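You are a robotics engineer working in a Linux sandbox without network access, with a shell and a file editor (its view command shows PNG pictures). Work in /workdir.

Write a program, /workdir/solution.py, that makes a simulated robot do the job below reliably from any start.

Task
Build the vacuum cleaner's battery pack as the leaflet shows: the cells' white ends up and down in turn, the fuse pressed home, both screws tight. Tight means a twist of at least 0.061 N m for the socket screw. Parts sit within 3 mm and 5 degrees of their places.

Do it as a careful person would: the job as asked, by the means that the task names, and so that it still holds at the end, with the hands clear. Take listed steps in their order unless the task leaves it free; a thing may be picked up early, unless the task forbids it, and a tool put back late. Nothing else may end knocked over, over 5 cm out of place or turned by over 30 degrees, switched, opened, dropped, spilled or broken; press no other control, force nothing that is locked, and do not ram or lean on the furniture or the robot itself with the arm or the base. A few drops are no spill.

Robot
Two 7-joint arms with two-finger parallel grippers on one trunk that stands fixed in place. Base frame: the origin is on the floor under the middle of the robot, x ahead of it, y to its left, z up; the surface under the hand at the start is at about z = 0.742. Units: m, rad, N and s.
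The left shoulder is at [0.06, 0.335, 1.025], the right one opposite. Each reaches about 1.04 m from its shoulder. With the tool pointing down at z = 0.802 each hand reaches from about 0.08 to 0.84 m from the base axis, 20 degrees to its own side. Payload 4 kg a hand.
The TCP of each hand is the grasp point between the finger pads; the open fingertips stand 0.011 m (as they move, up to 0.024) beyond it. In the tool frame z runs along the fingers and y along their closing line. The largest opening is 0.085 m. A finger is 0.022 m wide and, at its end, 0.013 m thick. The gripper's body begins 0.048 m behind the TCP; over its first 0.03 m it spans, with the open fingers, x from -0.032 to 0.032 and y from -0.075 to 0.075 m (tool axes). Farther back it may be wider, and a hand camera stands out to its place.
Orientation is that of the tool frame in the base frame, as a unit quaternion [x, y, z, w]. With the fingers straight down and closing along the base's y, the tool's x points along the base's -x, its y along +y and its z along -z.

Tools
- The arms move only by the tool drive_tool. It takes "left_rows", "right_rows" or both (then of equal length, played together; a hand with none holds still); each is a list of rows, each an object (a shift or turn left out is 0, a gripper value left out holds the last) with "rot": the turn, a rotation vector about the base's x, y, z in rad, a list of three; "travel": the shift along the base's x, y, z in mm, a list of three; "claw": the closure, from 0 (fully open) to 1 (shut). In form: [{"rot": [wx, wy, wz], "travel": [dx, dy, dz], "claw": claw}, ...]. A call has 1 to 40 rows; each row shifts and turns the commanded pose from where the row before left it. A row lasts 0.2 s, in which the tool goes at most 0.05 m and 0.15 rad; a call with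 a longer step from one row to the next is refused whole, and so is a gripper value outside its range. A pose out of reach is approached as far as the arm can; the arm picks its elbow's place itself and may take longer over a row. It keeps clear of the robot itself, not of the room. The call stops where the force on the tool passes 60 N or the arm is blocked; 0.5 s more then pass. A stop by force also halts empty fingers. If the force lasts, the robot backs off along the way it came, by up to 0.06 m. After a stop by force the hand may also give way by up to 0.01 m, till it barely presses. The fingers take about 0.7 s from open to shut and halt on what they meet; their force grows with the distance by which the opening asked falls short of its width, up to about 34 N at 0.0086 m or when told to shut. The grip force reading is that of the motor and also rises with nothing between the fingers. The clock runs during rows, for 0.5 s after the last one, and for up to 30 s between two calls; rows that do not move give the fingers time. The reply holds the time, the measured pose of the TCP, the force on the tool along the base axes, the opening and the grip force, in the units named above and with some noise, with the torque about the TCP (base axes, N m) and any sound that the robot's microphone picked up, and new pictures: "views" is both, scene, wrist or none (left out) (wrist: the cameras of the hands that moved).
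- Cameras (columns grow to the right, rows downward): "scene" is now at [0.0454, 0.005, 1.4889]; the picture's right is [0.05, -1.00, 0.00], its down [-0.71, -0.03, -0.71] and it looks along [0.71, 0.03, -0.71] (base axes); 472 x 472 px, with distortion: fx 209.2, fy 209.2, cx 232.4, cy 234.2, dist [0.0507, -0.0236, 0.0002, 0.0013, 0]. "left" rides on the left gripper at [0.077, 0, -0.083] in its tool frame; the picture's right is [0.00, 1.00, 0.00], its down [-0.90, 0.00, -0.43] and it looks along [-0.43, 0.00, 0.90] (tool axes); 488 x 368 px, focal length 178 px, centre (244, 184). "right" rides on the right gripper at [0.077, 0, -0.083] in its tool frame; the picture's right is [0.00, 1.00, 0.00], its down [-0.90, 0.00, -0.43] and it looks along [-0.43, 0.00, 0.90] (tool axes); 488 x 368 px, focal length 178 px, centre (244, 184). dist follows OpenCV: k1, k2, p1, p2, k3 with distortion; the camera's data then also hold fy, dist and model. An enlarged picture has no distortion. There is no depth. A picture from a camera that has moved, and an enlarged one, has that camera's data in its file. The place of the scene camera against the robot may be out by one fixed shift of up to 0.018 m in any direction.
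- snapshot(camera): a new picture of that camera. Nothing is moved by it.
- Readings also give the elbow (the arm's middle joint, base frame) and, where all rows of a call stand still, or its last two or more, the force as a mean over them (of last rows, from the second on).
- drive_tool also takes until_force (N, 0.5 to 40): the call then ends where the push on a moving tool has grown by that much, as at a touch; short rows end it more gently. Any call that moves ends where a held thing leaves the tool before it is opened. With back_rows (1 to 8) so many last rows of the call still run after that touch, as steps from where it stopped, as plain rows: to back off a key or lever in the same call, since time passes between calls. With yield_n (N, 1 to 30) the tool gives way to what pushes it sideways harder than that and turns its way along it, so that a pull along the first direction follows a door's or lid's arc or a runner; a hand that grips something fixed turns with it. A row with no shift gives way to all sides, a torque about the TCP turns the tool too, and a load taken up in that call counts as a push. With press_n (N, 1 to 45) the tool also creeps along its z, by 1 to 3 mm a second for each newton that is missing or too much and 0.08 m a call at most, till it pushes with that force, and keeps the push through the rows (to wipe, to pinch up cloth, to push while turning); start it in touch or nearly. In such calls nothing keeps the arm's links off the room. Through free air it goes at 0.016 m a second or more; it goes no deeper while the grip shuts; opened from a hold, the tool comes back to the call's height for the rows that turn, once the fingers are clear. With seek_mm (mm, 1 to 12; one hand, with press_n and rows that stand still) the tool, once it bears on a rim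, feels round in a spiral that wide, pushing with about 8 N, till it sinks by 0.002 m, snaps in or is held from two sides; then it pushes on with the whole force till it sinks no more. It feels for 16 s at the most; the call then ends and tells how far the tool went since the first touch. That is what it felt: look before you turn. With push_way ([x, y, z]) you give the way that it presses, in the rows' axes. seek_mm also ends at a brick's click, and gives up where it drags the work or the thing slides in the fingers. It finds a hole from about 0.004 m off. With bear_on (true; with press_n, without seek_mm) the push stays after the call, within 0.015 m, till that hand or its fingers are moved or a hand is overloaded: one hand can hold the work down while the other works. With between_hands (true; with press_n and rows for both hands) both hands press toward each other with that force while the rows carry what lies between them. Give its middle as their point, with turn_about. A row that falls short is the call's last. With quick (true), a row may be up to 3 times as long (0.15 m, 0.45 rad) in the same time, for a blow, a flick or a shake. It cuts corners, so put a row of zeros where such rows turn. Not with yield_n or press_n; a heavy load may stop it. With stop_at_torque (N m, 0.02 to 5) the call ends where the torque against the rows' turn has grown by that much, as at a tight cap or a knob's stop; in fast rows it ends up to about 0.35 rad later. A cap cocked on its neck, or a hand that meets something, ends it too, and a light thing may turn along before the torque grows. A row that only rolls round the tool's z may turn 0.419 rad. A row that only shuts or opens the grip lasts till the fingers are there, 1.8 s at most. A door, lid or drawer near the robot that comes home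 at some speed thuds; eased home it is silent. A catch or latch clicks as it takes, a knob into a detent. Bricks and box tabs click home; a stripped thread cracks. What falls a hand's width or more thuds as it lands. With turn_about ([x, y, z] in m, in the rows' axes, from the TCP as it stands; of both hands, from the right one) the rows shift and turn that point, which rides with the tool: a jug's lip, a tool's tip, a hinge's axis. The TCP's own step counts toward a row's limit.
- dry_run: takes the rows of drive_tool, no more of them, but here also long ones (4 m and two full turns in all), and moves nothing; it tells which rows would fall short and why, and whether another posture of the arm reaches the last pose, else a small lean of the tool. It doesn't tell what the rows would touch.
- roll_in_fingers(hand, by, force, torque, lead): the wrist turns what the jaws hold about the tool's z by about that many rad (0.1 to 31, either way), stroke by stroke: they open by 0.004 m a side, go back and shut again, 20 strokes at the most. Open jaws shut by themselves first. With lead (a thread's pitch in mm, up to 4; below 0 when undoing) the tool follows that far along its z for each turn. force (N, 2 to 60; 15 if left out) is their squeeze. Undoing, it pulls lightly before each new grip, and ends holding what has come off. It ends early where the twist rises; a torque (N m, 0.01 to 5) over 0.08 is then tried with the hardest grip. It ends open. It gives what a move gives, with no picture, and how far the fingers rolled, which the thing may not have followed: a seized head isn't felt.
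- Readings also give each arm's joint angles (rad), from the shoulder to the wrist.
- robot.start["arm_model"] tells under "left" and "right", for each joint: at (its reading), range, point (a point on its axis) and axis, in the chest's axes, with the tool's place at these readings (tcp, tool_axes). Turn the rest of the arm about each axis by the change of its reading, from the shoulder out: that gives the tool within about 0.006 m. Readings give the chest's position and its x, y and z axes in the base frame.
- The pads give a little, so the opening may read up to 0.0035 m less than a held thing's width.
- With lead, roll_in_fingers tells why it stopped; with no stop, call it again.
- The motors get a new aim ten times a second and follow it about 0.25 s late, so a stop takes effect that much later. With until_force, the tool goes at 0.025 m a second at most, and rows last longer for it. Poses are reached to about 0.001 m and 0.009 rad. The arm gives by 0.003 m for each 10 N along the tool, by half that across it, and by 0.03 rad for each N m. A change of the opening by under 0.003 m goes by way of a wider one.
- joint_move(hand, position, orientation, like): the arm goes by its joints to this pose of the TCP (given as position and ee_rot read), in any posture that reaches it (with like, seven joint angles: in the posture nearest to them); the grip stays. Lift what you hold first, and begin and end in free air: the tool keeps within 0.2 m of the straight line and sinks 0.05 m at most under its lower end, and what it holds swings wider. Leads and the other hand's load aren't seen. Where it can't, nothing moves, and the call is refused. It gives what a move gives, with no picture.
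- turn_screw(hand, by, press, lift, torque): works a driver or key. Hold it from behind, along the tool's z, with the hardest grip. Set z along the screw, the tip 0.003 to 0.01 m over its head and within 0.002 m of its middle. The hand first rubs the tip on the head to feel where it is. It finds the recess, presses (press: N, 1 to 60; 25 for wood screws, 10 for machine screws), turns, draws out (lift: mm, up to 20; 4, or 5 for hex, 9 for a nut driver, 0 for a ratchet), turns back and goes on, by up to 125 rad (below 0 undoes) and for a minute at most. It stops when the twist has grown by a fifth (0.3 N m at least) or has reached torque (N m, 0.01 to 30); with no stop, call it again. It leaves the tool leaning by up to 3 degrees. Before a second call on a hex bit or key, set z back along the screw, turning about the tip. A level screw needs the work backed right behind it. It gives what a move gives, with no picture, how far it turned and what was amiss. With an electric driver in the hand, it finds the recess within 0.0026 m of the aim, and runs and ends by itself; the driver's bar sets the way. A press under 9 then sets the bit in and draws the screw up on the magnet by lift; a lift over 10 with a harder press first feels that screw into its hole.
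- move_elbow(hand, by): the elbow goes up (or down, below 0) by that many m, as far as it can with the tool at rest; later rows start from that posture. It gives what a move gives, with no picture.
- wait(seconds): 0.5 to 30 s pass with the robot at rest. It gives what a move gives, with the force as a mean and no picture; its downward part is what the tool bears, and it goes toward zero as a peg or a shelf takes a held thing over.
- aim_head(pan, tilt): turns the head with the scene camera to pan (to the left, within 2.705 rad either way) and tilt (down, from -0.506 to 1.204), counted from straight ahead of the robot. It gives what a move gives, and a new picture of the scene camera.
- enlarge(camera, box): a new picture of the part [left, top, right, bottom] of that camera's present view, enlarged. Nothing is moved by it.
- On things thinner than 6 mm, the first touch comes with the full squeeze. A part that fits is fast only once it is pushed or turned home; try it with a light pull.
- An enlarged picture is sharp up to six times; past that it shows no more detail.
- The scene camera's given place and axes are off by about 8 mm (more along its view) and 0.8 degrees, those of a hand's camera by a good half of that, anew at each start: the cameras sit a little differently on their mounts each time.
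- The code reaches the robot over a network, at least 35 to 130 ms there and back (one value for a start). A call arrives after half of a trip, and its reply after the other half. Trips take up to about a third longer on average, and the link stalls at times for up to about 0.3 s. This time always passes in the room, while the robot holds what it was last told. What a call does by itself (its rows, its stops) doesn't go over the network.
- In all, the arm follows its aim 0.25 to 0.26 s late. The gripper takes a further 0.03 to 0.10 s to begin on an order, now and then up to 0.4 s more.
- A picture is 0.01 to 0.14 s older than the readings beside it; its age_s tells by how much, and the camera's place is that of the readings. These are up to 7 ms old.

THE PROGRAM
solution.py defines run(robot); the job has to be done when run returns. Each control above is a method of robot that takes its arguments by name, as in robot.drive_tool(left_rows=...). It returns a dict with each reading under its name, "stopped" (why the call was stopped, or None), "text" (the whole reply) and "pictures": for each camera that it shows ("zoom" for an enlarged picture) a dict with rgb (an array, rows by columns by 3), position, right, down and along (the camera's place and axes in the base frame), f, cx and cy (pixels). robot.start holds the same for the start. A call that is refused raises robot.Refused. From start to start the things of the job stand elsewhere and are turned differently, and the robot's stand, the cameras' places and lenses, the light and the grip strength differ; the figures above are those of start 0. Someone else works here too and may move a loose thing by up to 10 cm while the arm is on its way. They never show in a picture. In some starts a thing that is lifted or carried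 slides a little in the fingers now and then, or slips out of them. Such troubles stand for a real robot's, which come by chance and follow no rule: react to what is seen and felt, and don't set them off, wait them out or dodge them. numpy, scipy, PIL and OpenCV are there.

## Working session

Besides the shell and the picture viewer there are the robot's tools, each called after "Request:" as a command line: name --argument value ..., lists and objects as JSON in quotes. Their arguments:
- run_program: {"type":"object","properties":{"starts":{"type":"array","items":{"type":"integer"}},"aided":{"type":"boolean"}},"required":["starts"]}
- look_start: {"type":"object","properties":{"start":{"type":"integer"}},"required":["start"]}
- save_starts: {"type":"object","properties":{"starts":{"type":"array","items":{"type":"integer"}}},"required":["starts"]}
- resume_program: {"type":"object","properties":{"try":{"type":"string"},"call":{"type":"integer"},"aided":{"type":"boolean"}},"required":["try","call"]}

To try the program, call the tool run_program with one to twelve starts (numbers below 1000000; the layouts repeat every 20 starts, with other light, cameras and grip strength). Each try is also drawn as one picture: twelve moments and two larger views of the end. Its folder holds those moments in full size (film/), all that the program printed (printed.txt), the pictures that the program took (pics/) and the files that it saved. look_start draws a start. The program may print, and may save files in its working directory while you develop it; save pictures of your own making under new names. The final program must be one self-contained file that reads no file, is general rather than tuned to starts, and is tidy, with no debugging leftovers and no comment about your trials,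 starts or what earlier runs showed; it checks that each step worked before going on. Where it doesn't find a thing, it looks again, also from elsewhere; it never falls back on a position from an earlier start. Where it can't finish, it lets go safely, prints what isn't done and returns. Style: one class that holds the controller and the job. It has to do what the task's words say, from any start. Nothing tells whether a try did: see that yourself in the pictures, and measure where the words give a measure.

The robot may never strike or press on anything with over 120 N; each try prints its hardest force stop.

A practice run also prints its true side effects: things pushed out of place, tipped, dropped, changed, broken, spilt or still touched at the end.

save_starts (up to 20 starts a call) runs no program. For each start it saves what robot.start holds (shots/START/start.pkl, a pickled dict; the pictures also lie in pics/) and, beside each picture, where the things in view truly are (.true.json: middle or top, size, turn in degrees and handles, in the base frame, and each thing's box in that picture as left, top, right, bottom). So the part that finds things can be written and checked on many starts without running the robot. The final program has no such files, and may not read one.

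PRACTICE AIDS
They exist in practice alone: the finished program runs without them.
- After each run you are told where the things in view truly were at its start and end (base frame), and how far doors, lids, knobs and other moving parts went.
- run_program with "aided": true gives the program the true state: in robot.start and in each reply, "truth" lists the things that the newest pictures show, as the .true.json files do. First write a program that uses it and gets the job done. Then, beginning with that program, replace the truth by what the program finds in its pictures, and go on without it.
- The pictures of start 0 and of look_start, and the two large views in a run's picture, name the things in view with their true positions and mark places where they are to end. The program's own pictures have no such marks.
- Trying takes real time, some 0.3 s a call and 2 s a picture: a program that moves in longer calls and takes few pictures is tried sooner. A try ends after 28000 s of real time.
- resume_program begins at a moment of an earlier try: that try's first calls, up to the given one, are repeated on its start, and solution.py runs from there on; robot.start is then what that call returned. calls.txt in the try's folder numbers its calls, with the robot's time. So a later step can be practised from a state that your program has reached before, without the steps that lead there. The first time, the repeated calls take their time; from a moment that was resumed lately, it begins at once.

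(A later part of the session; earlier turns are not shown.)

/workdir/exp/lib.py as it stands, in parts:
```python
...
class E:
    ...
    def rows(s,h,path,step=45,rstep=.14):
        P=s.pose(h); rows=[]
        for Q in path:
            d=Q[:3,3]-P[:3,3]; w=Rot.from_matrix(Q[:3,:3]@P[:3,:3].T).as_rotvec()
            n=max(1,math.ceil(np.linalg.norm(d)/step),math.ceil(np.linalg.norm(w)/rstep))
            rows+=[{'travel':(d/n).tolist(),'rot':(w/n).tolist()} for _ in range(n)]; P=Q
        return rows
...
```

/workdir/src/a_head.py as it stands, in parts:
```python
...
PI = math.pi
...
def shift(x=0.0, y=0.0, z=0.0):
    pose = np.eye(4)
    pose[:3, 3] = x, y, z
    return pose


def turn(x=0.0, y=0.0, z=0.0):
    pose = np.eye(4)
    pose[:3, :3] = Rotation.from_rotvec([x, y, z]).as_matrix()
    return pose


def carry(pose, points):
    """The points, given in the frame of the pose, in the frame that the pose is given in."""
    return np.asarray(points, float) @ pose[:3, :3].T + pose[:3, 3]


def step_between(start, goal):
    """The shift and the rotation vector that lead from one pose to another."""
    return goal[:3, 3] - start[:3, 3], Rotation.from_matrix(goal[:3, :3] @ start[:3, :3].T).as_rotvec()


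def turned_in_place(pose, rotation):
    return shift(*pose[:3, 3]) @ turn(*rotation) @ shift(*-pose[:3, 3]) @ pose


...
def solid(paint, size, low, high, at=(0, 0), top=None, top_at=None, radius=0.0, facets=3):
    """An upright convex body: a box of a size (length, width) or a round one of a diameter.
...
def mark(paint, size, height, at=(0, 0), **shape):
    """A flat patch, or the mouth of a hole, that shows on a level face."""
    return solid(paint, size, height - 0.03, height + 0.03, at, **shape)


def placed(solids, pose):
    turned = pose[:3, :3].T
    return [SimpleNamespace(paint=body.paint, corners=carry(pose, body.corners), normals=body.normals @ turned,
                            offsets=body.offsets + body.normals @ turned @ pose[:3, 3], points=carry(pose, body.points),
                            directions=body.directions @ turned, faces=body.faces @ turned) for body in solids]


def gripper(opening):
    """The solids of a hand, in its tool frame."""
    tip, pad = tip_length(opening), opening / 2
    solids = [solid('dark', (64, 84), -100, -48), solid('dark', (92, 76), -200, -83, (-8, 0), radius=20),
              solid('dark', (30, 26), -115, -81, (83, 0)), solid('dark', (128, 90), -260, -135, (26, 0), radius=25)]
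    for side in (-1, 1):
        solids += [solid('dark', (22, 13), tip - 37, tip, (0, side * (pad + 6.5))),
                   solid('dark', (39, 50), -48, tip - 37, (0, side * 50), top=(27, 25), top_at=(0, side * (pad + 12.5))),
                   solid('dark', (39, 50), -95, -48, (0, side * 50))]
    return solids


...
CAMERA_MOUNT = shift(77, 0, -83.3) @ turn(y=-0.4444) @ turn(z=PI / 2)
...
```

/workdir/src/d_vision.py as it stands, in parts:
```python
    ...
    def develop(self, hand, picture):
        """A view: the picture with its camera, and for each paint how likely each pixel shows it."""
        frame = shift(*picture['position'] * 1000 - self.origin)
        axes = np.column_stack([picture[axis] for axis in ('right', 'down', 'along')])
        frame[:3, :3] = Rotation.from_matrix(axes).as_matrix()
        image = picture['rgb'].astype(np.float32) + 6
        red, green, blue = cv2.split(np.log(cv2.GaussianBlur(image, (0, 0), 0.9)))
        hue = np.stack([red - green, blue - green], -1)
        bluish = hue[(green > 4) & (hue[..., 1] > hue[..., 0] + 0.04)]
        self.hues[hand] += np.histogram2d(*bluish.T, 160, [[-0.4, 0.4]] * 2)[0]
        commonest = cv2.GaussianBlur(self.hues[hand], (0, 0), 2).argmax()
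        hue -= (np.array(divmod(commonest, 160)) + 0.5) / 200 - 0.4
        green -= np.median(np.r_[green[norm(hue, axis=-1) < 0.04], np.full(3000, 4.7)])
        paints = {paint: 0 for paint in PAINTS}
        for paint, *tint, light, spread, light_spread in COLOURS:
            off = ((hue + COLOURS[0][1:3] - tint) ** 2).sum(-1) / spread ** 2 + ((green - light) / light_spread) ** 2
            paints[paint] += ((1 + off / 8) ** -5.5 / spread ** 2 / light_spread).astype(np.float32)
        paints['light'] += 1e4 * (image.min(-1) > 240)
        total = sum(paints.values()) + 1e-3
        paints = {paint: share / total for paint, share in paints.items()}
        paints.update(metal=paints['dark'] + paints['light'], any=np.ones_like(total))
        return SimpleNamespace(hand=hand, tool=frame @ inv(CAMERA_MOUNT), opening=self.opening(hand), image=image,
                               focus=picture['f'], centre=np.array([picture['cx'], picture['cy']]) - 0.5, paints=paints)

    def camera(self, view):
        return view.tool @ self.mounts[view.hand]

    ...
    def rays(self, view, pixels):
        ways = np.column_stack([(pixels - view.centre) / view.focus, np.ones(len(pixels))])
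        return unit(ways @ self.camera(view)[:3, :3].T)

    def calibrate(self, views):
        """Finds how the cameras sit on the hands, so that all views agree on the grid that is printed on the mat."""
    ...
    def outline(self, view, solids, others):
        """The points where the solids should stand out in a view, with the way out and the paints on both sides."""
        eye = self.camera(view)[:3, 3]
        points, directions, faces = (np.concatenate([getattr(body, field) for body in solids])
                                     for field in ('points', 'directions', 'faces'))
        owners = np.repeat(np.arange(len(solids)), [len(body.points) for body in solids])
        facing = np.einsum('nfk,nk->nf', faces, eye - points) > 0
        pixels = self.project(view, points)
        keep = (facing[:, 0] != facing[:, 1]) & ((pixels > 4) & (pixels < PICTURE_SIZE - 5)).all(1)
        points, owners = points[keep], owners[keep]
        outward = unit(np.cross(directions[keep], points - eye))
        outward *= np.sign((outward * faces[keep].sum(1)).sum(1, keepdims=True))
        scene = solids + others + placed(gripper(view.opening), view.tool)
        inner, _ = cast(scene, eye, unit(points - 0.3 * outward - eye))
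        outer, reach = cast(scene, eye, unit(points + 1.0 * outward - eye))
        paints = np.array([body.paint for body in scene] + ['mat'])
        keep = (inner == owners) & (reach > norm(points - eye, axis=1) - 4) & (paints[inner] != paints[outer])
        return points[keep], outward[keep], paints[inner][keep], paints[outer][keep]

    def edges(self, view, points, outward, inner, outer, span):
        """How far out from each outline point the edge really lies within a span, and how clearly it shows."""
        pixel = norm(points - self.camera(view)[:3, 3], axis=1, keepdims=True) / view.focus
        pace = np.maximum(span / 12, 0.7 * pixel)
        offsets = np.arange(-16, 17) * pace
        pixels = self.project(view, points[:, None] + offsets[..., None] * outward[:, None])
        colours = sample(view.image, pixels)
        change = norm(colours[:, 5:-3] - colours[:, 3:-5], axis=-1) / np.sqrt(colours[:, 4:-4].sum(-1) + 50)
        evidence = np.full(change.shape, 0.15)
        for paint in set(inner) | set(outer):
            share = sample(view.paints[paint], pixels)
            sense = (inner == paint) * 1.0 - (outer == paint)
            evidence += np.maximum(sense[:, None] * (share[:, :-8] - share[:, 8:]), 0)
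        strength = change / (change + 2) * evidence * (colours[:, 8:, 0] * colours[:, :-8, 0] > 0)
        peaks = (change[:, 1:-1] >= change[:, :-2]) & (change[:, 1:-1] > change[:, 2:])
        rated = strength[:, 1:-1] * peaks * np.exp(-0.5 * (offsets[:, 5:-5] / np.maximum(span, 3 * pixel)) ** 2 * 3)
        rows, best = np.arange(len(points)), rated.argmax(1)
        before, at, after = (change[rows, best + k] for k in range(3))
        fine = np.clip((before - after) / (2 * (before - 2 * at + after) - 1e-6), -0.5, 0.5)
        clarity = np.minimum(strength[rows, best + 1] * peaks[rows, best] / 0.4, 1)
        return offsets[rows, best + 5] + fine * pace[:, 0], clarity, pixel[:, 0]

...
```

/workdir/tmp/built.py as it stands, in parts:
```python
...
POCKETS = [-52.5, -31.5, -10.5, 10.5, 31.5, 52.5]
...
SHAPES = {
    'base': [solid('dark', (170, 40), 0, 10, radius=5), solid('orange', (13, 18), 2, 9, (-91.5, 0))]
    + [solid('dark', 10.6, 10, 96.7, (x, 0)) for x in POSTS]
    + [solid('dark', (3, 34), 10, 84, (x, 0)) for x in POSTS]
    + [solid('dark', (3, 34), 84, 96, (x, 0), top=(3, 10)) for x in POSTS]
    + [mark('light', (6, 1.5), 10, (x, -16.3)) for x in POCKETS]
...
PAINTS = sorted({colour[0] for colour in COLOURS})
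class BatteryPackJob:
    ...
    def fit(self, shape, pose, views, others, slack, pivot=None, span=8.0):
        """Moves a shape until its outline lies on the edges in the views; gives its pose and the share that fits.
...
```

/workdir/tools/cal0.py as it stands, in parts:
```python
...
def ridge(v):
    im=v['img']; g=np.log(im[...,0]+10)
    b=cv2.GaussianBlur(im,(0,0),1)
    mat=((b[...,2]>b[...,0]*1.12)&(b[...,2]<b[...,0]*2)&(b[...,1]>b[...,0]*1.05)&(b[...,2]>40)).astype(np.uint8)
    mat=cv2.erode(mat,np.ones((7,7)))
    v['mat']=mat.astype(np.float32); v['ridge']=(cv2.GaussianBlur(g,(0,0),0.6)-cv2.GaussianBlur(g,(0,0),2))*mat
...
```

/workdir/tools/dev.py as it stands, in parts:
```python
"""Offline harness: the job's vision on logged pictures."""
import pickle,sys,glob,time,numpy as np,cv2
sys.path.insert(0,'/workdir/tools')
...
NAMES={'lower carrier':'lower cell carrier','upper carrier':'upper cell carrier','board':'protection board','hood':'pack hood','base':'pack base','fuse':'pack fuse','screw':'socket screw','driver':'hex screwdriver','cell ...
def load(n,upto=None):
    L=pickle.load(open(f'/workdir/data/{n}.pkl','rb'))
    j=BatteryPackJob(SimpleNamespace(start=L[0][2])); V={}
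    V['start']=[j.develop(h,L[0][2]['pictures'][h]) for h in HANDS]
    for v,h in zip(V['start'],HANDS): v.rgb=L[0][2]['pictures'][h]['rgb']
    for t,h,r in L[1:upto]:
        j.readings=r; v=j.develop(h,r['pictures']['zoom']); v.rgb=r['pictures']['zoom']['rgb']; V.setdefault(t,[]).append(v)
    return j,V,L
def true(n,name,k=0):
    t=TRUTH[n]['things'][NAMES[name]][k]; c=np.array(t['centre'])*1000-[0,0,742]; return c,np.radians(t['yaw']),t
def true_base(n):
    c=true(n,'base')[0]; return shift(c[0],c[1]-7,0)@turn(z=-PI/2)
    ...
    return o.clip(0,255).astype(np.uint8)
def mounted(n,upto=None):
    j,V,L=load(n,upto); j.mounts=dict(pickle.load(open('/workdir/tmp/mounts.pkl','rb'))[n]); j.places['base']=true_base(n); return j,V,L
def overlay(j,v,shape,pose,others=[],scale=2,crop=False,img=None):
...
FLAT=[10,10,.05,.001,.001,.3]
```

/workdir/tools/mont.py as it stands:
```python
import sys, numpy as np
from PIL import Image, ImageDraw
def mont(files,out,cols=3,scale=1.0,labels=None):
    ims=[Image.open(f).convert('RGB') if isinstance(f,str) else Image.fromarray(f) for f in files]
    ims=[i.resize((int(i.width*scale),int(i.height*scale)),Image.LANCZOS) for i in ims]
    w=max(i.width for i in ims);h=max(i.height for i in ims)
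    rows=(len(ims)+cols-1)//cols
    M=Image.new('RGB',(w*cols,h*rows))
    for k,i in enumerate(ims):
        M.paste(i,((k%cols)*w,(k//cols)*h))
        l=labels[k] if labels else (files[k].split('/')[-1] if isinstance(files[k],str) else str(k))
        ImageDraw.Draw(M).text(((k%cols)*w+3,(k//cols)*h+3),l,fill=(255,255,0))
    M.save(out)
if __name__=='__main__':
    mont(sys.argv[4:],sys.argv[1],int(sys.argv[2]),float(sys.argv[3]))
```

View /workdir/tmp/a.png

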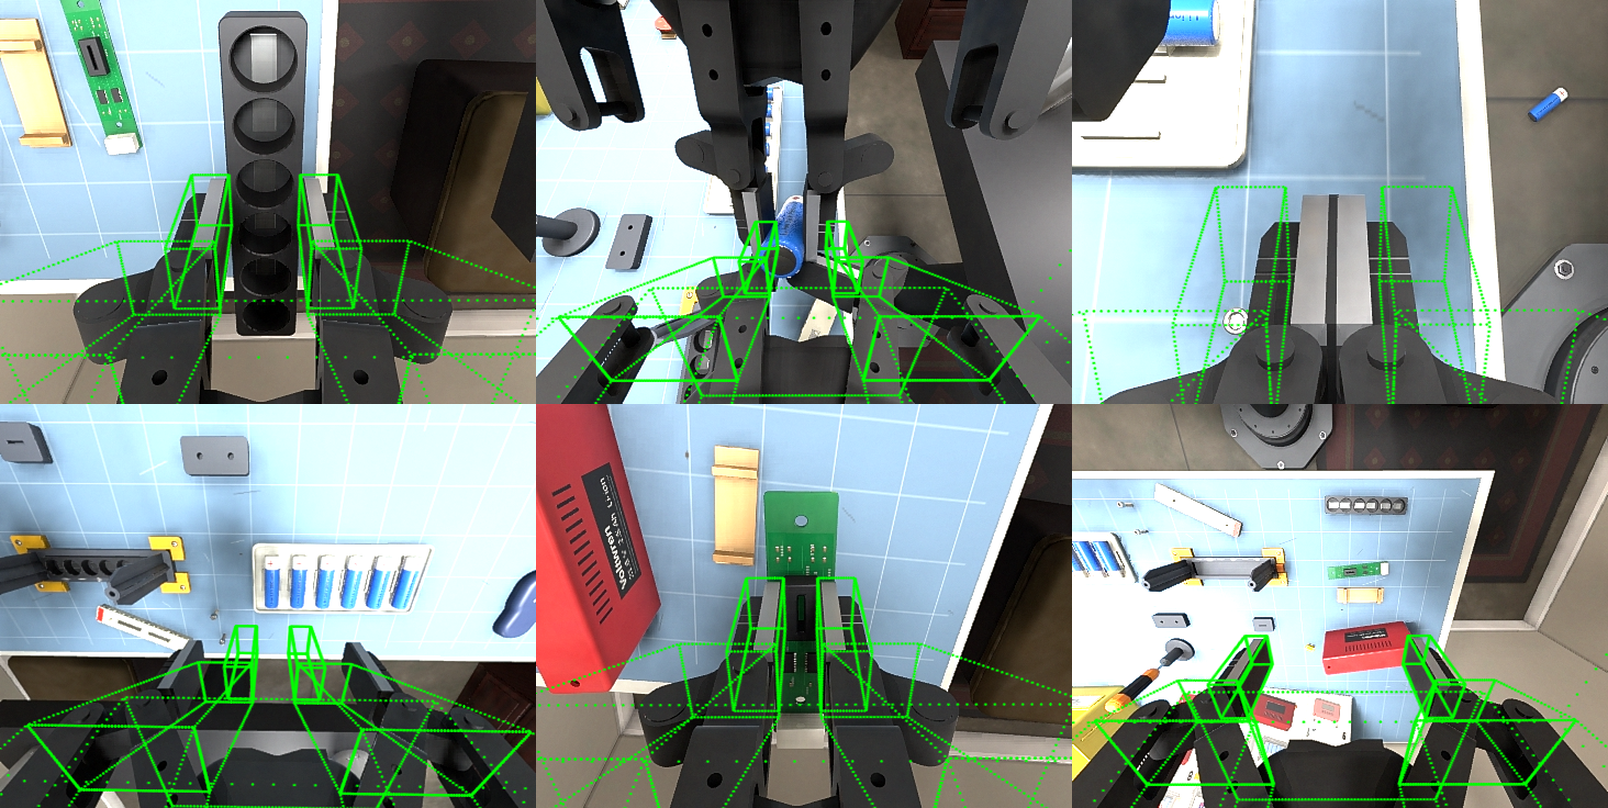

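```bash
cd /workdir && cat >> tools/dev.py <<'E'
def true_pose(n,name,k=0):
    c,yaw,t=true(n,name,k)
    if name=='base': return true_base(n)
    if name=='fuse': return shift(c[0],c[1],2.5)@turn(z=yaw)@turn(x=PI/2)@shift(z=-9)
    if name=='cell': return shift(*c)@turn(z=yaw+PI/2)@turn(y=PI/2)@shift(z=-32.5)
    return shift(c[0],c[1],8 if name=='driver' else 0)@turn(z=yaw)
E
cat > tmp/t5.py <<'E'
exec(open('/workdir/tools/dev.py').read())
n=int(sys.argv[1]); j,V,L=mounted(n); ims=[]
for name in NAMES:
    P=true_pose(n,name); vs=V[NAMES[name]][:2]; t=time.time()
    P0=shift(3,-2)@turned_in_place(P,[0,0,.03])
    F,q=j.fit(name,P0,vs,[],FLAT); d,w=step_between(P,F); print(name,d,np.degrees(w[2]).round(1),round(q,2),round(time.time()-t,2))
    ims+=[overlay(j,vs[1],name,F,crop=True)]
F,q=j.fit('jig',true_base(n),V['pack base'],placed(SHAPES['base'],true_base(n)),FLAT); print(F[:3,3]-true_base(n)[:3,3],q)
ims.append(overlay(j,V['pack base'][0],'jig',F,placed(SHAPES['base'],true_base(n)),crop=True))
ims.append(overlay(j,V['survey'][5],'base',true_base(n),crop=True))
ims.append(overlay(j,V['survey'][1],'driver',true_pose(n,'driver'),crop=True))
mont(ims,'/workdir/tmp/a.png',4,.85,['']*24)
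E
python tmp/t5.py 8
```

```text
lower carrier [ 0.08 -0.04 -0.01] -0.0 0.99 0.2
upper carrier [ 0.27  0.47 -0.  ] -0.2 0.9 0.22
board [ 0.56  0.23 -0.01] -0.3 0.95 0.24
hood [ 0.   -0.22 -0.03] -0.1 0.75 0.22
base [ 0.13 -0.23  0.02] -0.0 0.83 0.55
fuse [ 0.5  -0.57  0.  ] -0.2 0.89 0.2
screw [-0.02 -0.47 -0.  ] 1.4 0.85 0.19
driver [-1.05  0.47 -0.01] -21.2 0.68 0.28
cell [ 0.11 -0.35 -0.02] 0.1 0.66 0.22
[ 0.36 -1.82  0.06] 0.6985532810495725
```

View /workdir/tmp/a.png

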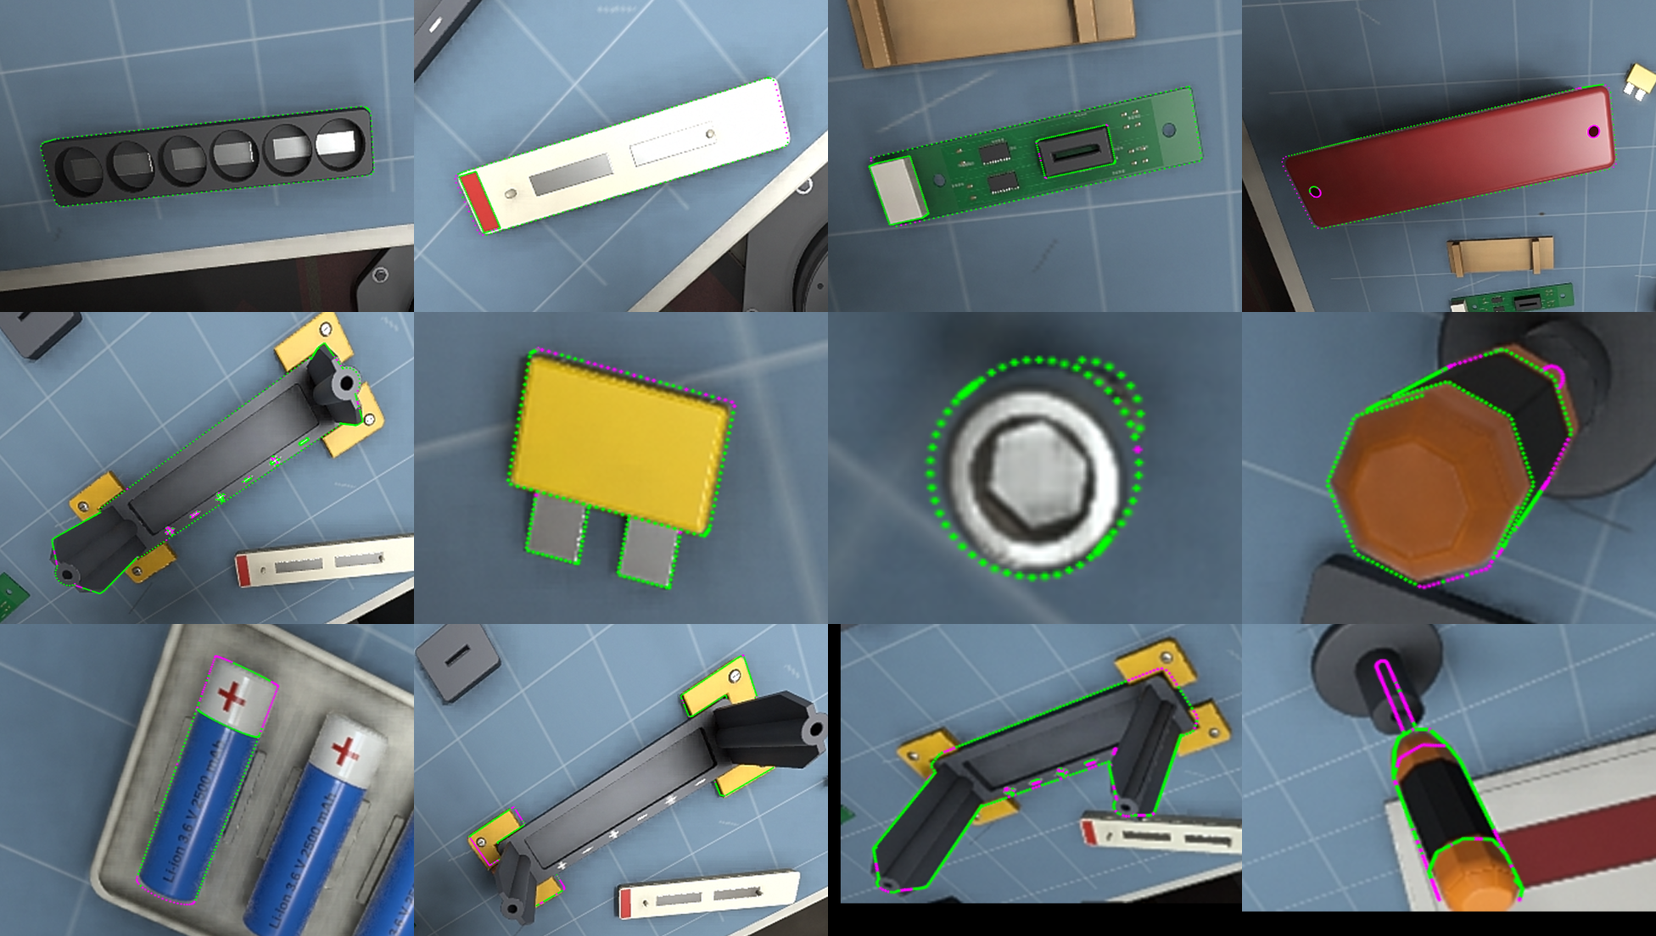

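```bash
cd /workdir && cat > tmp/t6.py <<'E'
exec(open('/workdir/tools/dev.py').read())
j,V,L=mounted(8,3); ims=[]
def get(run,i,h='right'):
    r=pickle.load(open(f'/workdir/runs/{run}_start8/log.pkl','rb'))[i][2]; return list(r['pictures'].values())[0]['rgb']
ims=[get('015',0),get('015',2),get('015',4),get('014',2),get('014',3),get('013',14),get('013',21),get('012',4),get('012',25),get('012',27),get('012',28),get('013',12)]
mont([np.clip(i*1.3,0,255).astype(np.uint8) for i in ims],'/workdir/tmp/a.png',4,.85,['']*24)
E
python tmp/t6.py
```

```text
(no output)
```

View /workdir/tmp/a.png

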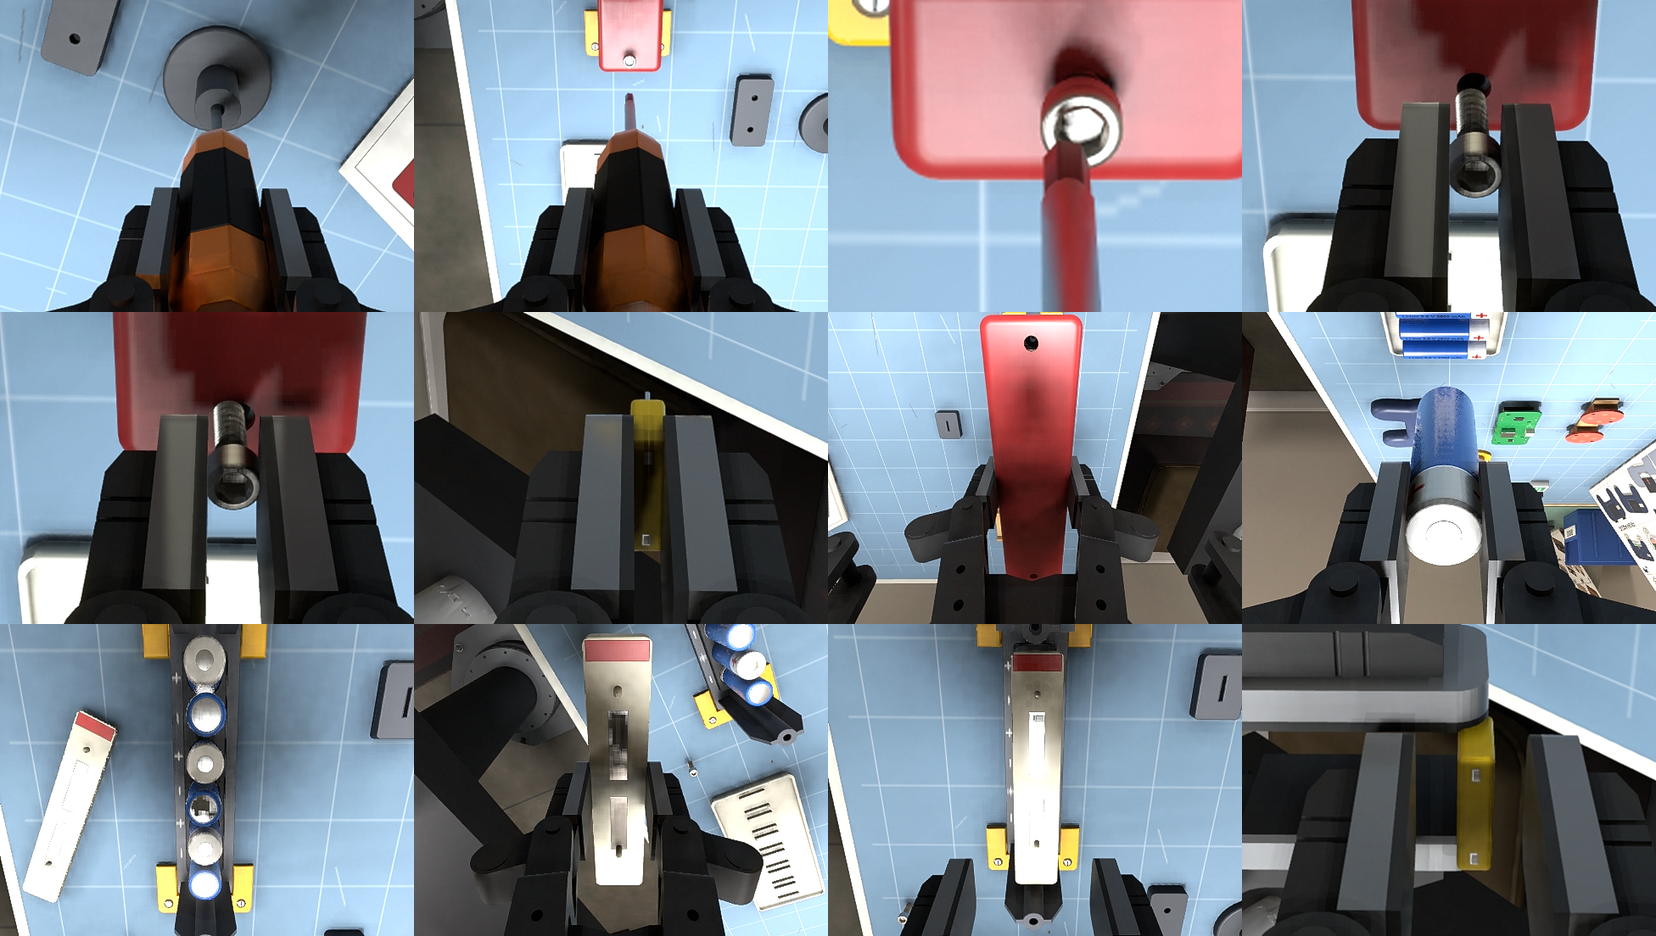

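```bash
cd /workdir && cat > tools/dims.py <<'E'
exec(open('/workdir/tools/dev.py').read())
from scipy.spatial import cKDTree
MODELS={
'hood':(dict(L=170,W=40,r=4,H=89,c=2.5,i=2,d=5.6,x=75),lambda L,W,r,H,c,i,d,x:[solid('red',(L,W),0,H-c,radius=r),solid('red',(L,W),H-c,H,top=(L-2*i,W-2*i),radius=r)]+[mark('dark',d,H,(s*x,0)) for s in(-1,1)],['H','c']),
'driver':(dict(z1=62,d1=15,z2=80,z3=122,z4=138,D=23.4,dt=16,D2=22),lambda z1,d1,z2,z3,z4,D,dt,D2:[solid('dark',D2,z2,z3,top=D,facets=1),solid('orange',d1,z1,z2,top=D2,facets=1),solid('orange',D,z3,z4,facets=1),solid('orange',D,z4,145,top=dt,facets=1)],[]),
'upper carrier':(dict(L=130,W=25,H=10.4,r=2.5,a=7.3,b=23,x=-59.2),lambda L,W,H,r,a,b,x:[solid('light',(L,W),0,H,radius=r),mark('red',(a,b),H,(x,0))],[]),
'lower carrier':(dict(L=130,W=25,H=13,r=2.5),lambda L,W,H,r:[solid('dark',(L,W),0,H,radius=r)],[]),
'board':(dict(L=112,W=24,t=1.6,a=12,b=20,h=9.6,x=48.3,a2=24,b2=12,h2=8.6,x2=-14.7),lambda L,W,t,a,b,h,x,a2,b2,h2,x2:[solid('green',(L,W),0,t),solid('light',(a,b),t,h,(x,0)),solid('dark',(a2,b2),t,h2,(x2,0))],[]),
'base':(dict(L=170,W=40,r=5,H=10,d=10.6,T=96.7,f=34,z=84,ft=10,px=75,y=-16.3,m=6,n=1.5,rib=9),lambda L,W,r,H,d,T,f,z,ft,px,y,m,n,rib:[solid('dark',(L,W),0,H,radius=r)]+[b for x in(-px,px) for b in (solid('dark',d,H,T,(x,0)),solid('dark',(3,f),H,z,(x,0)),solid('dark',(3,f),z,96,(x,0),top=(3,ft)),solid('dark',(rib,3),H,z,(x+np.sign(x)*rib/2,0)))]+[mark('light',(m,n),H,(x,y)) for x in POCKETS]+[mark('light',(n,m),H,(x,y)) for x in POCKETS[::2]],[]),
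'cell':(dict(D=18,c=51),lambda D,c:[solid('blue',D,0,c),solid('light',D,c,65)],[]),
'fuse':(dict(L=19,T=5,z=6,H=18,b=5,x=4.5),lambda L,T,z,H,b,x:[solid('yellow',(L,T),z,H)]+[solid('metal',(b,.8),0,z,(s*x,0)) for s in(-1,1)],['T']),
'screw':(dict(D=7.6,H=21),lambda D,H:[mark('light',D,H)],[]),
}
data={}
for n in range(0,20):
    j,V,L=mounted(n)
    for vs in V.values():
        for v in vs: v.paints={k:p.astype(np.float16) for k,p in v.paints.items()}
    keep={}
    for name in sys.argv[1:]:
        if name=='board' and n in(0,4,6,11,13,15,19): continue
        keep[name]=V[NAMES[name]][:2]+(V['survey'][1::2] if name=='driver' else [])
    data[n]=(j,keep)
_s=sample
def sample(i,p): return _s(i.astype(np.float32),p)
for name in sys.argv[1:]:
    par,make,fixed=MODELS[name]; keys=[k for k in par if k not in fixed]; poses={n:true_pose(n,name) for n in data}
    if name=='driver': poses={n:p@turn(z=PI/8) for n,p in poses.items()}
    for it,w in enumerate((4,2.5,1.5,1,1)):
        SHAPES[name]=make(**par); p0=np.vstack([b.points for b in SHAPES[name]]); J=[]
        for k in keys:
            for e in(1e-4,-1e-4):
                p1=np.vstack([b.points for b in make(**dict(par,**{k:par[k]+e}))])
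                if len(p1)==len(p0): break
            J.append((p1-p0)/e)
        J=np.stack(J,-1); tree=cKDTree(p0); A=np.eye(len(keys))*3.; B=np.zeros(len(keys)); Q=[]
        for n,(j,keep) in data.items():
            if name not in keep: continue
            P,q=j.fit(name,poses[n],keep[name],[],FLAT,span=4 if it==0 else 1.5); poses[n]=P; Q.append(q); rows=[]
            for v in keep[name]:
                p,o,a,b=j.outline(v,placed(SHAPES[name],P),[])
                if not len(p): continue
                off,cl,px=j.edges(v,p,o,a,b,w); i=tree.query(carry(inv(P),p))[1]
                wt=np.sqrt(cl/(1+(off/(.4*w+.3*px))**2)**2/(.2+.4*px)**2/6)
                rows.append(np.c_[np.einsum('nk,nkp->np',o@P[:3,:3],J[i]),o[:,:2],np.cross(p-P[:3,3],o)[:,2],off]*wt[:,None])
            R=np.vstack(rows); M=R.T@R; k=len(keys); S=M[:k]-M[:k,k:k+3]@np.linalg.solve(M[k:k+3,k:k+3]+np.eye(3)*1e-3,M[k:k+3]); A+=S[:,:k]; B+=S[:,-1]
        for k,d in zip(keys,np.linalg.solve(A,B)): par[k]+=d
    print(name,{k:round(float(v),2) for k,v in par.items()},'q',np.round([min(Q),np.median(Q)],2))
    D=np.array([np.r_[step_between(true_pose(n,name),poses[n])[0][:2],np.degrees(step_between(true_pose(n,name),poses[n])[1][2])] for n in data if name in data[n][1]]); print('   err mean',D.mean(0),'sd',D.std(0),'max',abs(D).max(0))
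E
(python tools/dims.py hood driver screw fuse cell > tmp/d1.txt 2>&1 &  python tools/dims.py base 'upper carrier' 'lower carrier' board > tmp/d2.txt 2>&1; wait); cat tmp/d1.txt tmp/d2.txt
```

```text
Shell command timed out.
Tool interaction exceeded 880.0 seconds.
```

```bash

```

```text
(no output)
```

```bash
cd /workdir && pkill -f dims.py; free -m; cat tmp/d1.txt tmp/d2.txt
python - <<'E'
s=open('tools/dims.py').read()
s=s.replace("for n in range(0,20):\n    j,V,L=mounted(n)","for n in (0,1,2,3,5,7,8,9,10,12,14,16):\n    j,V,L=mounted(n,tags=[NAMES[a] for a in sys.argv[1:]]+['survey']*('driver' in sys.argv))")
s=s.replace("v.paints={k:p.astype(np.float16) for k,p in v.paints.items()}","v.paints={k:(p*255).astype(np.uint8) for k,p in v.paints.items()}; del v.rgb")
s=s.replace("    data[n]=(j,keep)","    j.robot=j.readings=None; data[n]=(j,keep)")
s=s.replace("def sample(i,p): return _s(i.astype(np.float32),p)","def sample(i,p): return _s(i,p)/255 if i.dtype==np.uint8 else _s(i,p)")
open('tools/dims.py','w').write(s)
s=open('tools/dev.py').read()
s=s.replace("def load(n,upto=None):","def load(n,upto=None,tags=None):").replace("    for t,h,r in L[1:upto]:\n","    for t,h,r in L[1:upto]:\n        if tags and t not in tags: continue\n").replace("def mounted(n,upto=None):\n    j,V,L=load(n,upto)","def mounted(n,upto=None,tags=None):\n    j,V,L=load(n,upto,tags)")
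s=s.replace('import pickle,sys','import os; os.environ["OMP_NUM_THREADS"]=os.environ["OPENBLAS_NUM_THREADS"]="1"\nimport pickle,sys')
open('tools/dev.py','w').write(s)
E
time timeout 200 python tools/dims.py hood screw
```

```text
               total        used        free      shared  buff/cache   available
Mem:            3987         346        3579          13         279        3640
Swap:              0           0           0
hood {'L': 170.01, 'W': 39.78, 'r': 4.78, 'H': 89.0, 'c': 2.5, 'i': 1.38, 'd': 5.12, 'x': 75.18} q [0.81 0.85]
   err mean [-0.1  -0.14 -0.05] sd [0.29 0.51 0.28] max [0.46 1.06 0.49]
screw {'D': 7.34, 'H': 19.94} q [0.8  0.95]
   err mean [-0.08 -0.27 -0.42] sd [0.22 0.61 3.95] max [0.53 1.53 8.44]
real	0m48.212s
user	0m45.705s
sys	0m1.709s
```

```bash
cd /workdir && (timeout 250 python tools/dims.py driver  > tmp/d1.txt 2>&1;  timeout 200 python tools/dims.py fuse cell >> tmp/d1.txt 2>&1) & cd /workdir; timeout 250 python tools/dims.py base board > tmp/d2.txt 2>&1; timeout 200 python tools/dims.py 'upper carrier' 'lower carrier' >> tmp/d2.txt 2>&1; wait; cat tmp/d1.txt tmp/d2.txt
```

```text
driver {'z1': 65.82, 'd1': 19.21, 'z2': 84.52, 'z3': 125.0, 'z4': 137.92, 'D': 23.01, 'dt': 14.95, 'D2': 22.95} q [0.78 0.83]
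   err mean [-0.43  0.03 23.54] sd [0.28 0.57 1.34] max [ 1.06  1.03 26.08]
fuse {'L': 18.38, 'T': 5.0, 'z': 6.07, 'H': 17.67, 'b': 4.98, 'x': 4.55} q [0.87 0.96]
   err mean [-0.17 -0.25  0.17] sd [0.45 0.54 0.39] max [0.9  1.4  0.87]
cell {'D': 17.63, 'c': 50.19} q [0.67 0.7 ]
   err mean [ 0.16 -0.33  0.21] sd [0.36 0.75 0.34] max [0.82 2.01 0.87]
base {'L': 170.71, 'W': 39.67, 'r': 3.46, 'H': 9.35, 'd': 11.46, 'T': 96.75, 'f': 34.08, 'z': 81.54, 'ft': 19.44, 'px': 75.24, 'y': -16.62, 'm': 6.0, 'n': 1.86, 'rib': 7.65} q [0.88 0.91]
   err mean [-0.2   0.03  0.03] sd [0.35 0.38 0.05] max [0.83 0.71 0.12]
board {'L': 111.33, 'W': 23.7, 't': 1.5, 'a': 11.65, 'b': 19.73, 'h': 9.95, 'x': 49.32, 'a2': 23.55, 'b2': 11.32, 'h2': 8.3, 'x2': -13.8} q [0.9  0.95]
   err mean [-0.1  -0.37  0.1 ] sd [0.4  0.41 0.35] max [0.67 0.81 0.74]
upper carrier {'L': 130.19, 'W': 24.68, 'H': 9.8, 'r': 2.77, 'a': 7.18, 'b': 24.69, 'x': -60.3} q [0.86 0.98]
   err mean [-0.2  -0.11 -0.1 ] sd [0.25 0.53 0.26] max [0.63 0.96 0.44]
lower carrier {'L': 130.02, 'W': 24.94, 'H': 12.67, 'r': 3.16} q [0.85 0.97]
   err mean [-0.25 -0.3  -0.13] sd [0.34 0.65 0.23] max [0.77 1.86 0.46]
```

```bash
cd /workdir && cat > tmp/t7.py <<'E'
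exec(open('/workdir/tools/dev.py').read())
def gshift(j,v,g):
    red=v.image[...,0]; s=v.focus/304; ridge=cv2.GaussianBlur(red,(0,0),.7*s)/cv2.GaussianBlur(red,(0,0),2*s)-1
    plain=cv2.erode(cv2.blur(v.paints['mat'],(7,7)),np.ones((9,9)))>.6; r,c=np.nonzero(plain&(ridge>.02)); w=np.minimum(ridge[r,c],.08)-.02
    eye=j.camera(v)[:3,3]; rays=j.rays(v,np.c_[c,r]); p=carry(turn(z=g[2]/300),eye-rays*eye[2]/rays[:,2:]-j.places['base'][:3,3])[:,:2]-g[:2]
    off=(p+25)%50-25; m=np.zeros(2)
    for k in range(12):
        ww=w[:,None]*np.exp(-.5*((off-m)/1.2)**2); m=(ww*off).sum(0)/ww.sum(0)
    return m
for n in (2,8,12,16):
    j,V,L=load(n); j.places['base']=true_base(n); q,g=j.calibrate(V['survey']); print('start',n,g[:3])
    k=1
    for t,vs in V.items():
        if t=='start': continue
        print('  ',t[:12].ljust(12),' '.join(f"{v.hand[0]}{gshift(j,v,g)} {L[k+i][2]['pictures']['zoom']['age_s']:.2f}" for i,v in enumerate(vs))); k+=len(vs)
E
timeout 300 python tmp/t7.py
```

```text
start 2 [-11.8   18.33  -0.3 ]
   survey       l[ 0.04 -0.09] 0.04 r[-0.02  0.09] 0.03 l[-0.13  0.08] 0.05 r[-0.06 -0.1 ] 0.04 l[0.12 0.08] 0.04 r[ 0.06 -0.07] 0.02 l[-0.01 -0.04] 0.02 r[0.02 0.06] 0.04
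   lower cell c l[-0.11  0.14] 0.02 l[-0.25  0.21] 0.03
   upper cell c l[-0.02  0.2 ] 0.04 l[-0.02  0.29] 0.05
   protection b r[-0.06  0.11] 0.04 r[-0.01  0.01] 0.03
   pack hood    l[-0.29 -0.1 ] 0.04 l[-0.21  0.04] 0.04
   pack base    l[-0.11  0.13] 0.03 l[-0.04  0.33] 0.03
   pack fuse    l[ 0.2  -0.03] 0.02 l[0.2  0.16] 0.03
   socket screw l[-0.19 -0.52] 0.03 l[ 0.04 -0.09] 0.03 l[-0.52 -0.51] 0.05 l[-0.78 -0.7 ] 0.04
   hex screwdri r[-0.49 -0.32] 0.04 r[-0.08 -1.28] 0.05
   pack cell    r[-0.13  0.29] 0.04 r[0.08 0.32] 0.04
start 8 [-11.85  17.81   0.28]
   survey       l[-0.07  0.04] 0.04 r[-0.06 -0.21] 0.03 l[-0.07  0.18] 0.01 r[ 0.14 -0.25] 0.03 l[0.06 0.23] 0.04 r[-0.02  0.15] 0.02 l[ 0.07 -0.04] 0.03 r[-0.05 -0.17] 0.04
   lower cell c l[-0.13  0.06] 0.03 l[-0.39  0.14] 0.04
   upper cell c l[ 0.12 -0.15] 0.03 l[ 0.18 -0.18] 0.03
   protection b l[ 0.1  -0.04] 0.04 l[ 0.15 -0.31] 0.04
   pack hood    l[-0.2   0.23] 0.02 l[-0.2   0.33] 0.04
   pack base    l[ 0.07 -0.01] 0.03 l[ 0.01 -0.41] 0.03
   pack fuse    l[-0.28  0.2 ] 0.02 l[-0.36  0.49] 0.04
   socket screw r[ 0.13 -0.57] 0.04 r[ 0.28 -0.4 ] 0.03 r[ 0.18 -0.18] 0.04 r[ 0.09 -0.38] 0.04
   hex screwdri r[0.3  0.23] 0.04 r[0.52 0.02] 0.04
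   pack cell    r[ 0.05 -0.06] 0.03 r[ 0.42 -0.88] 0.04
start 12 [-12.38  18.02  -0.32]
   survey       l[0.03 0.07] 0.02 r[0.01 0.2 ] 0.01 l[-0.06  0.03] 0.04 r[-0.16 -0.18] 0.03 l[ 0.09 -0.03] 0.03 r[ 0.12 -0.09] 0.04 l[-0.1  -0.07] 0.03 r[0.02 0.06] 0.03
   lower cell c l[ 0.37 -0.28] 0.04 l[ 0.67 -0.82] 0.03
   upper cell c l[0.49 0.08] 0.03 l[ 0.25 -0.02] 0.04
   protection b l[-0.51 -0.11] 0.02 l[-0.62 -0.95] 0.04
   pack hood    l[0.28 0.12] 0.02 l[ 0.1  -0.15] 0.03
   pack base    l[ 0.31 -0.29] 0.01 l[-0.64 -0.76] 0.03
   pack fuse    l[ 0.27 -0.57] 0.04 l[ 0.28 -0.63] 0.04
   socket screw r[0.59 0.24] 0.03 r[0.42 0.26] 0.04 l[ 0.16 -0.08] 0.03 l[-0.32 -0.09] 0.04
   hex screwdri r[ 0.07 -0.22] 0.02 r[-0.03 -0.69] 0.04
   pack cell    r[0.25 0.4 ] 0.04 r[0.04 0.19] 0.01
start 16 [-12.21  18.26  -0.19]
   survey       l[0.02 0.09] 0.05 r[-0.09 -0.02] 0.04 l[-0.04  0.12] 0.03 r[ 0.07 -0.41] 0.03 l[ 0.08 -0.01] 0.03 r[0.09 0.31] 0.02 l[-0.08  0.  ] 0.02 r[-0.1  -0.06] 0.04
   lower cell c l[0.53 0.17] 0.03 l[0.73 0.06] 0.05
   upper cell c l[ 0.44 -0.12] 0.02 l[ 0.13 -0.17] 0.04
   protection b l[ 0.49 -0.16] 0.02 l[0.27 0.18] 0.02
   pack hood    l[ 0.48 -0.19] 0.04 l[ 0.2  -1.19] 0.05
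   pack base    l[ 0.49 -0.39] 0.02 l[ 0.04 -0.1 ] 0.04
   pack fuse    r[ 0.08 -0.07] 0.04 r[ 0.08 -0.29] 0.04
   socket screw r[0.09 0.37] 0.03 r[ 0.22 -0.14] 0.02 r[ 0.1  -0.13] 0.02 r[ 0.03 -0.31] 0.02
   hex screwdri r[ 0.1 -0.4] 0.03 r[ 0.25 -0.87] 0.03
   pack cell    r[-0.04  0.19] 0.04 r[ 0.26 -0.42] 0.02
```

```bash
cd /workdir && cat > tmp/t8.py <<'E'
exec(open('/workdir/tools/dev.py').read())
for n in (2,16):
    L=pickle.load(open(f'/workdir/data/{n}.pkl','rb')); print(n)
    for t,h,r in L[1:]:
        p=r['pictures']['zoom']; F=np.eye(4); F[:3,:3]=np.c_[p['right'],p['down'],p['along']]; F[:3,3]=p['position']*1000; T=F@inv(CAMERA_MOUNT)
        print(' ',t[:6],h[0],T[:3,3]-np.array(r[h+'_position'])*1000,end=';')
    print()
E
timeout 300 python tmp/t8.py
```

```text
2
  survey l [0.01 0.3  0.32];  survey r [ 0.18  0.44 -0.81];  survey l [-0.19  0.4   0.25];  survey r [ 0.3   0.49 -0.75];  survey l [0.28 0.1  0.  ];  survey r [ 0.83  0.19 -0.19];  survey l [0.02 0.27 0.5 ];  survey r [ 0.32 -0.34 -0.02];  lower  l [-0.54  0.39  0.45];  lower  l [-0.19  0.18  0.42];  upper  l [-0.34  0.31  0.29];  upper  l [0.   0.74 0.44];  protec r [ 0.63  0.57 -0.69];  protec r [ 0.84  0.42 -0.7 ];  pack h l [-0.16  0.12  0.32];  pack h l [-0.02  0.53 -0.08];  pack b l [-0.32  0.4   0.07];  pack b l [0.1  0.54 0.4 ];  pack f l [-0.02  0.29  0.1 ];  pack f l [0.03 0.24 0.28];  socket l [-0.36  0.23 -0.14];  socket l [0.13 0.51 0.12];  socket l [-0.27  0.24  0.25];  socket l [-0.5   0.1   0.03];  hex sc r [ 0.37  0.18 -0.52];  hex sc r [ 0.54 -0.73 -0.72];  pack c r [ 0.45  0.63 -0.64];  pack c r [ 0.78  0.61 -0.54];
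16
  survey l [0.29 0.63 0.34];  survey r [ 0.36  0.45 -0.13];  survey l [-0.07  0.81  0.58];  survey r [ 0.01 -0.49 -0.12];  survey l [-0.4   0.43 -0.14];  survey r [-0.03  0.84 -0.1 ];  survey l [-0.08  0.17  0.12];  survey r [ 0.52  1.01 -0.02];  lower  l [-0.39  0.55  0.55];  lower  l [-0.03  0.33  0.78];  upper  l [0.4  0.68 0.3 ];  upper  l [-0.27  0.22  0.88];  protec l [0.07 0.28 0.8 ];  protec l [-0.3   0.6   0.35];  pack h l [0.09 0.62 0.39];  pack h l [-0.3  -0.16  0.72];  pack b l [0.13 0.48 0.32];  pack b l [-0.32  0.64  0.32];  pack f r [ 0.1  -0.23 -0.23];  pack f r [-0.32  0.07 -0.06];  socket r [0.04 0.83 0.12];  socket r [ 0.07  0.06 -0.17];  socket r [ 0.06 -0.16 -0.46];  socket r [ 0.11  0.05 -0.47];  hex sc r [ 0.29  0.55 -0.29];  hex sc r [ 0.26 -0.05 -0.38];  pack c r [-0.16  0.43 -0.22];  pack c r [ 0.46 -0.02  0.16];
```

```bash
cd /workdir
python - <<'E'
s=open('tools/dims.py').read()
s=s.replace("h2=8.6,x2=-14.7),lambda L,W,t,a,b,h,x,a2,b2,h2,x2:[","h2=8.6,x2=-14.7,p1=-45.5,p2=36.5,d=4.5),lambda L,W,t,a,b,h,x,a2,b2,h2,x2,p1,p2,d:[mark('mat',d,t,(p1,0)),mark('mat',d,t,(p2,0)),").replace("(x2,0))],[])","(x2,0))],['t','h','h2'])")
s=s.replace("b=23,x=-59.2),lambda L,W,H,r,a,b,x:[","b=23,x=-59.2,p1=-46,p2=36,d=3.5),lambda L,W,H,r,a,b,x,p1,p2,d:[solid('metal',d,H,17,(p1,0)),solid('metal',d,H,17,(p2,0)),").replace("mark('red',(a,b),H,(x,0))],[])","mark('red',(a,b),H,(x,0))],['H'])")
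open('tools/dims.py','w').write(s)
s=open('src/d_vision.py').read()
s=s.replace("""        evidence = np.full(change.shape, 0.15)
        for paint in set(inner) | set(outer):""","""        evidence = np.where((inner == 'metal') | (outer == 'metal'), 0.5, 0.15)[:, None]
        for paint in set(PAINTS) & {*inner, *outer}:""").replace("            evidence += np.maximum(","            evidence = evidence + np.maximum(")
s=s.replace("""        paints.update(metal=paints['dark'] + paints['light'], any=np.ones_like(total))
""","")
s=s.replace("placed(gripper(view.opening), view.tool)","placed(gripper(view.opening)[3:], view.tool)")
open('src/d_vision.py','w').write(s)
s=open('src/a_head.py').read()
s=s.replace("""    solids = [solid('dark', (64, 84), -100, -48), solid('dark', (92, 76), -200, -83, (-8, 0), radius=20),
              solid('dark', (30, 26), -115, -81, (83, 0)), solid('dark', (128, 90), -260, -135, (26, 0), radius=25)]""","""    solids = [solid('dark', (128, 90), -260, -135, (26, 0), radius=25), solid('dark', (30, 26), -115, -81, (83, 0)),
              solid('dark', (92, 76), -200, -83, (-8, 0), radius=20), solid('dark', (64, 84), -100, -48)]""")
open('src/a_head.py','w').write(s)
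E
timeout 250 python tools/dims.py board > tmp/d1.txt 2>&1 & timeout 250 python tools/dims.py 'upper carrier'; wait; cat tmp/d1.txt
```

```text
upper carrier {'L': 129.9, 'W': 24.62, 'H': 10.4, 'r': 2.75, 'a': 7.16, 'b': 24.78, 'x': -60.17, 'p1': -45.98, 'p2': 36.07, 'd': 2.92} q [0.82 0.92]
   err mean [-0.1  -0.12 -0.12] sd [0.25 0.53 0.25] max [0.56 0.89 0.44]
board {'L': 111.29, 'W': 23.68, 't': 1.6, 'a': 11.71, 'b': 19.78, 'h': 9.6, 'x': 49.34, 'a2': 23.52, 'b2': 11.3, 'h2': 8.6, 'x2': -13.79, 'p1': -45.7, 'p2': 36.08, 'd': 4.21} q [0.9  0.95]
   err mean [-0.09 -0.37  0.1 ] sd [0.4  0.4  0.35] max [0.66 0.82 0.72]
```

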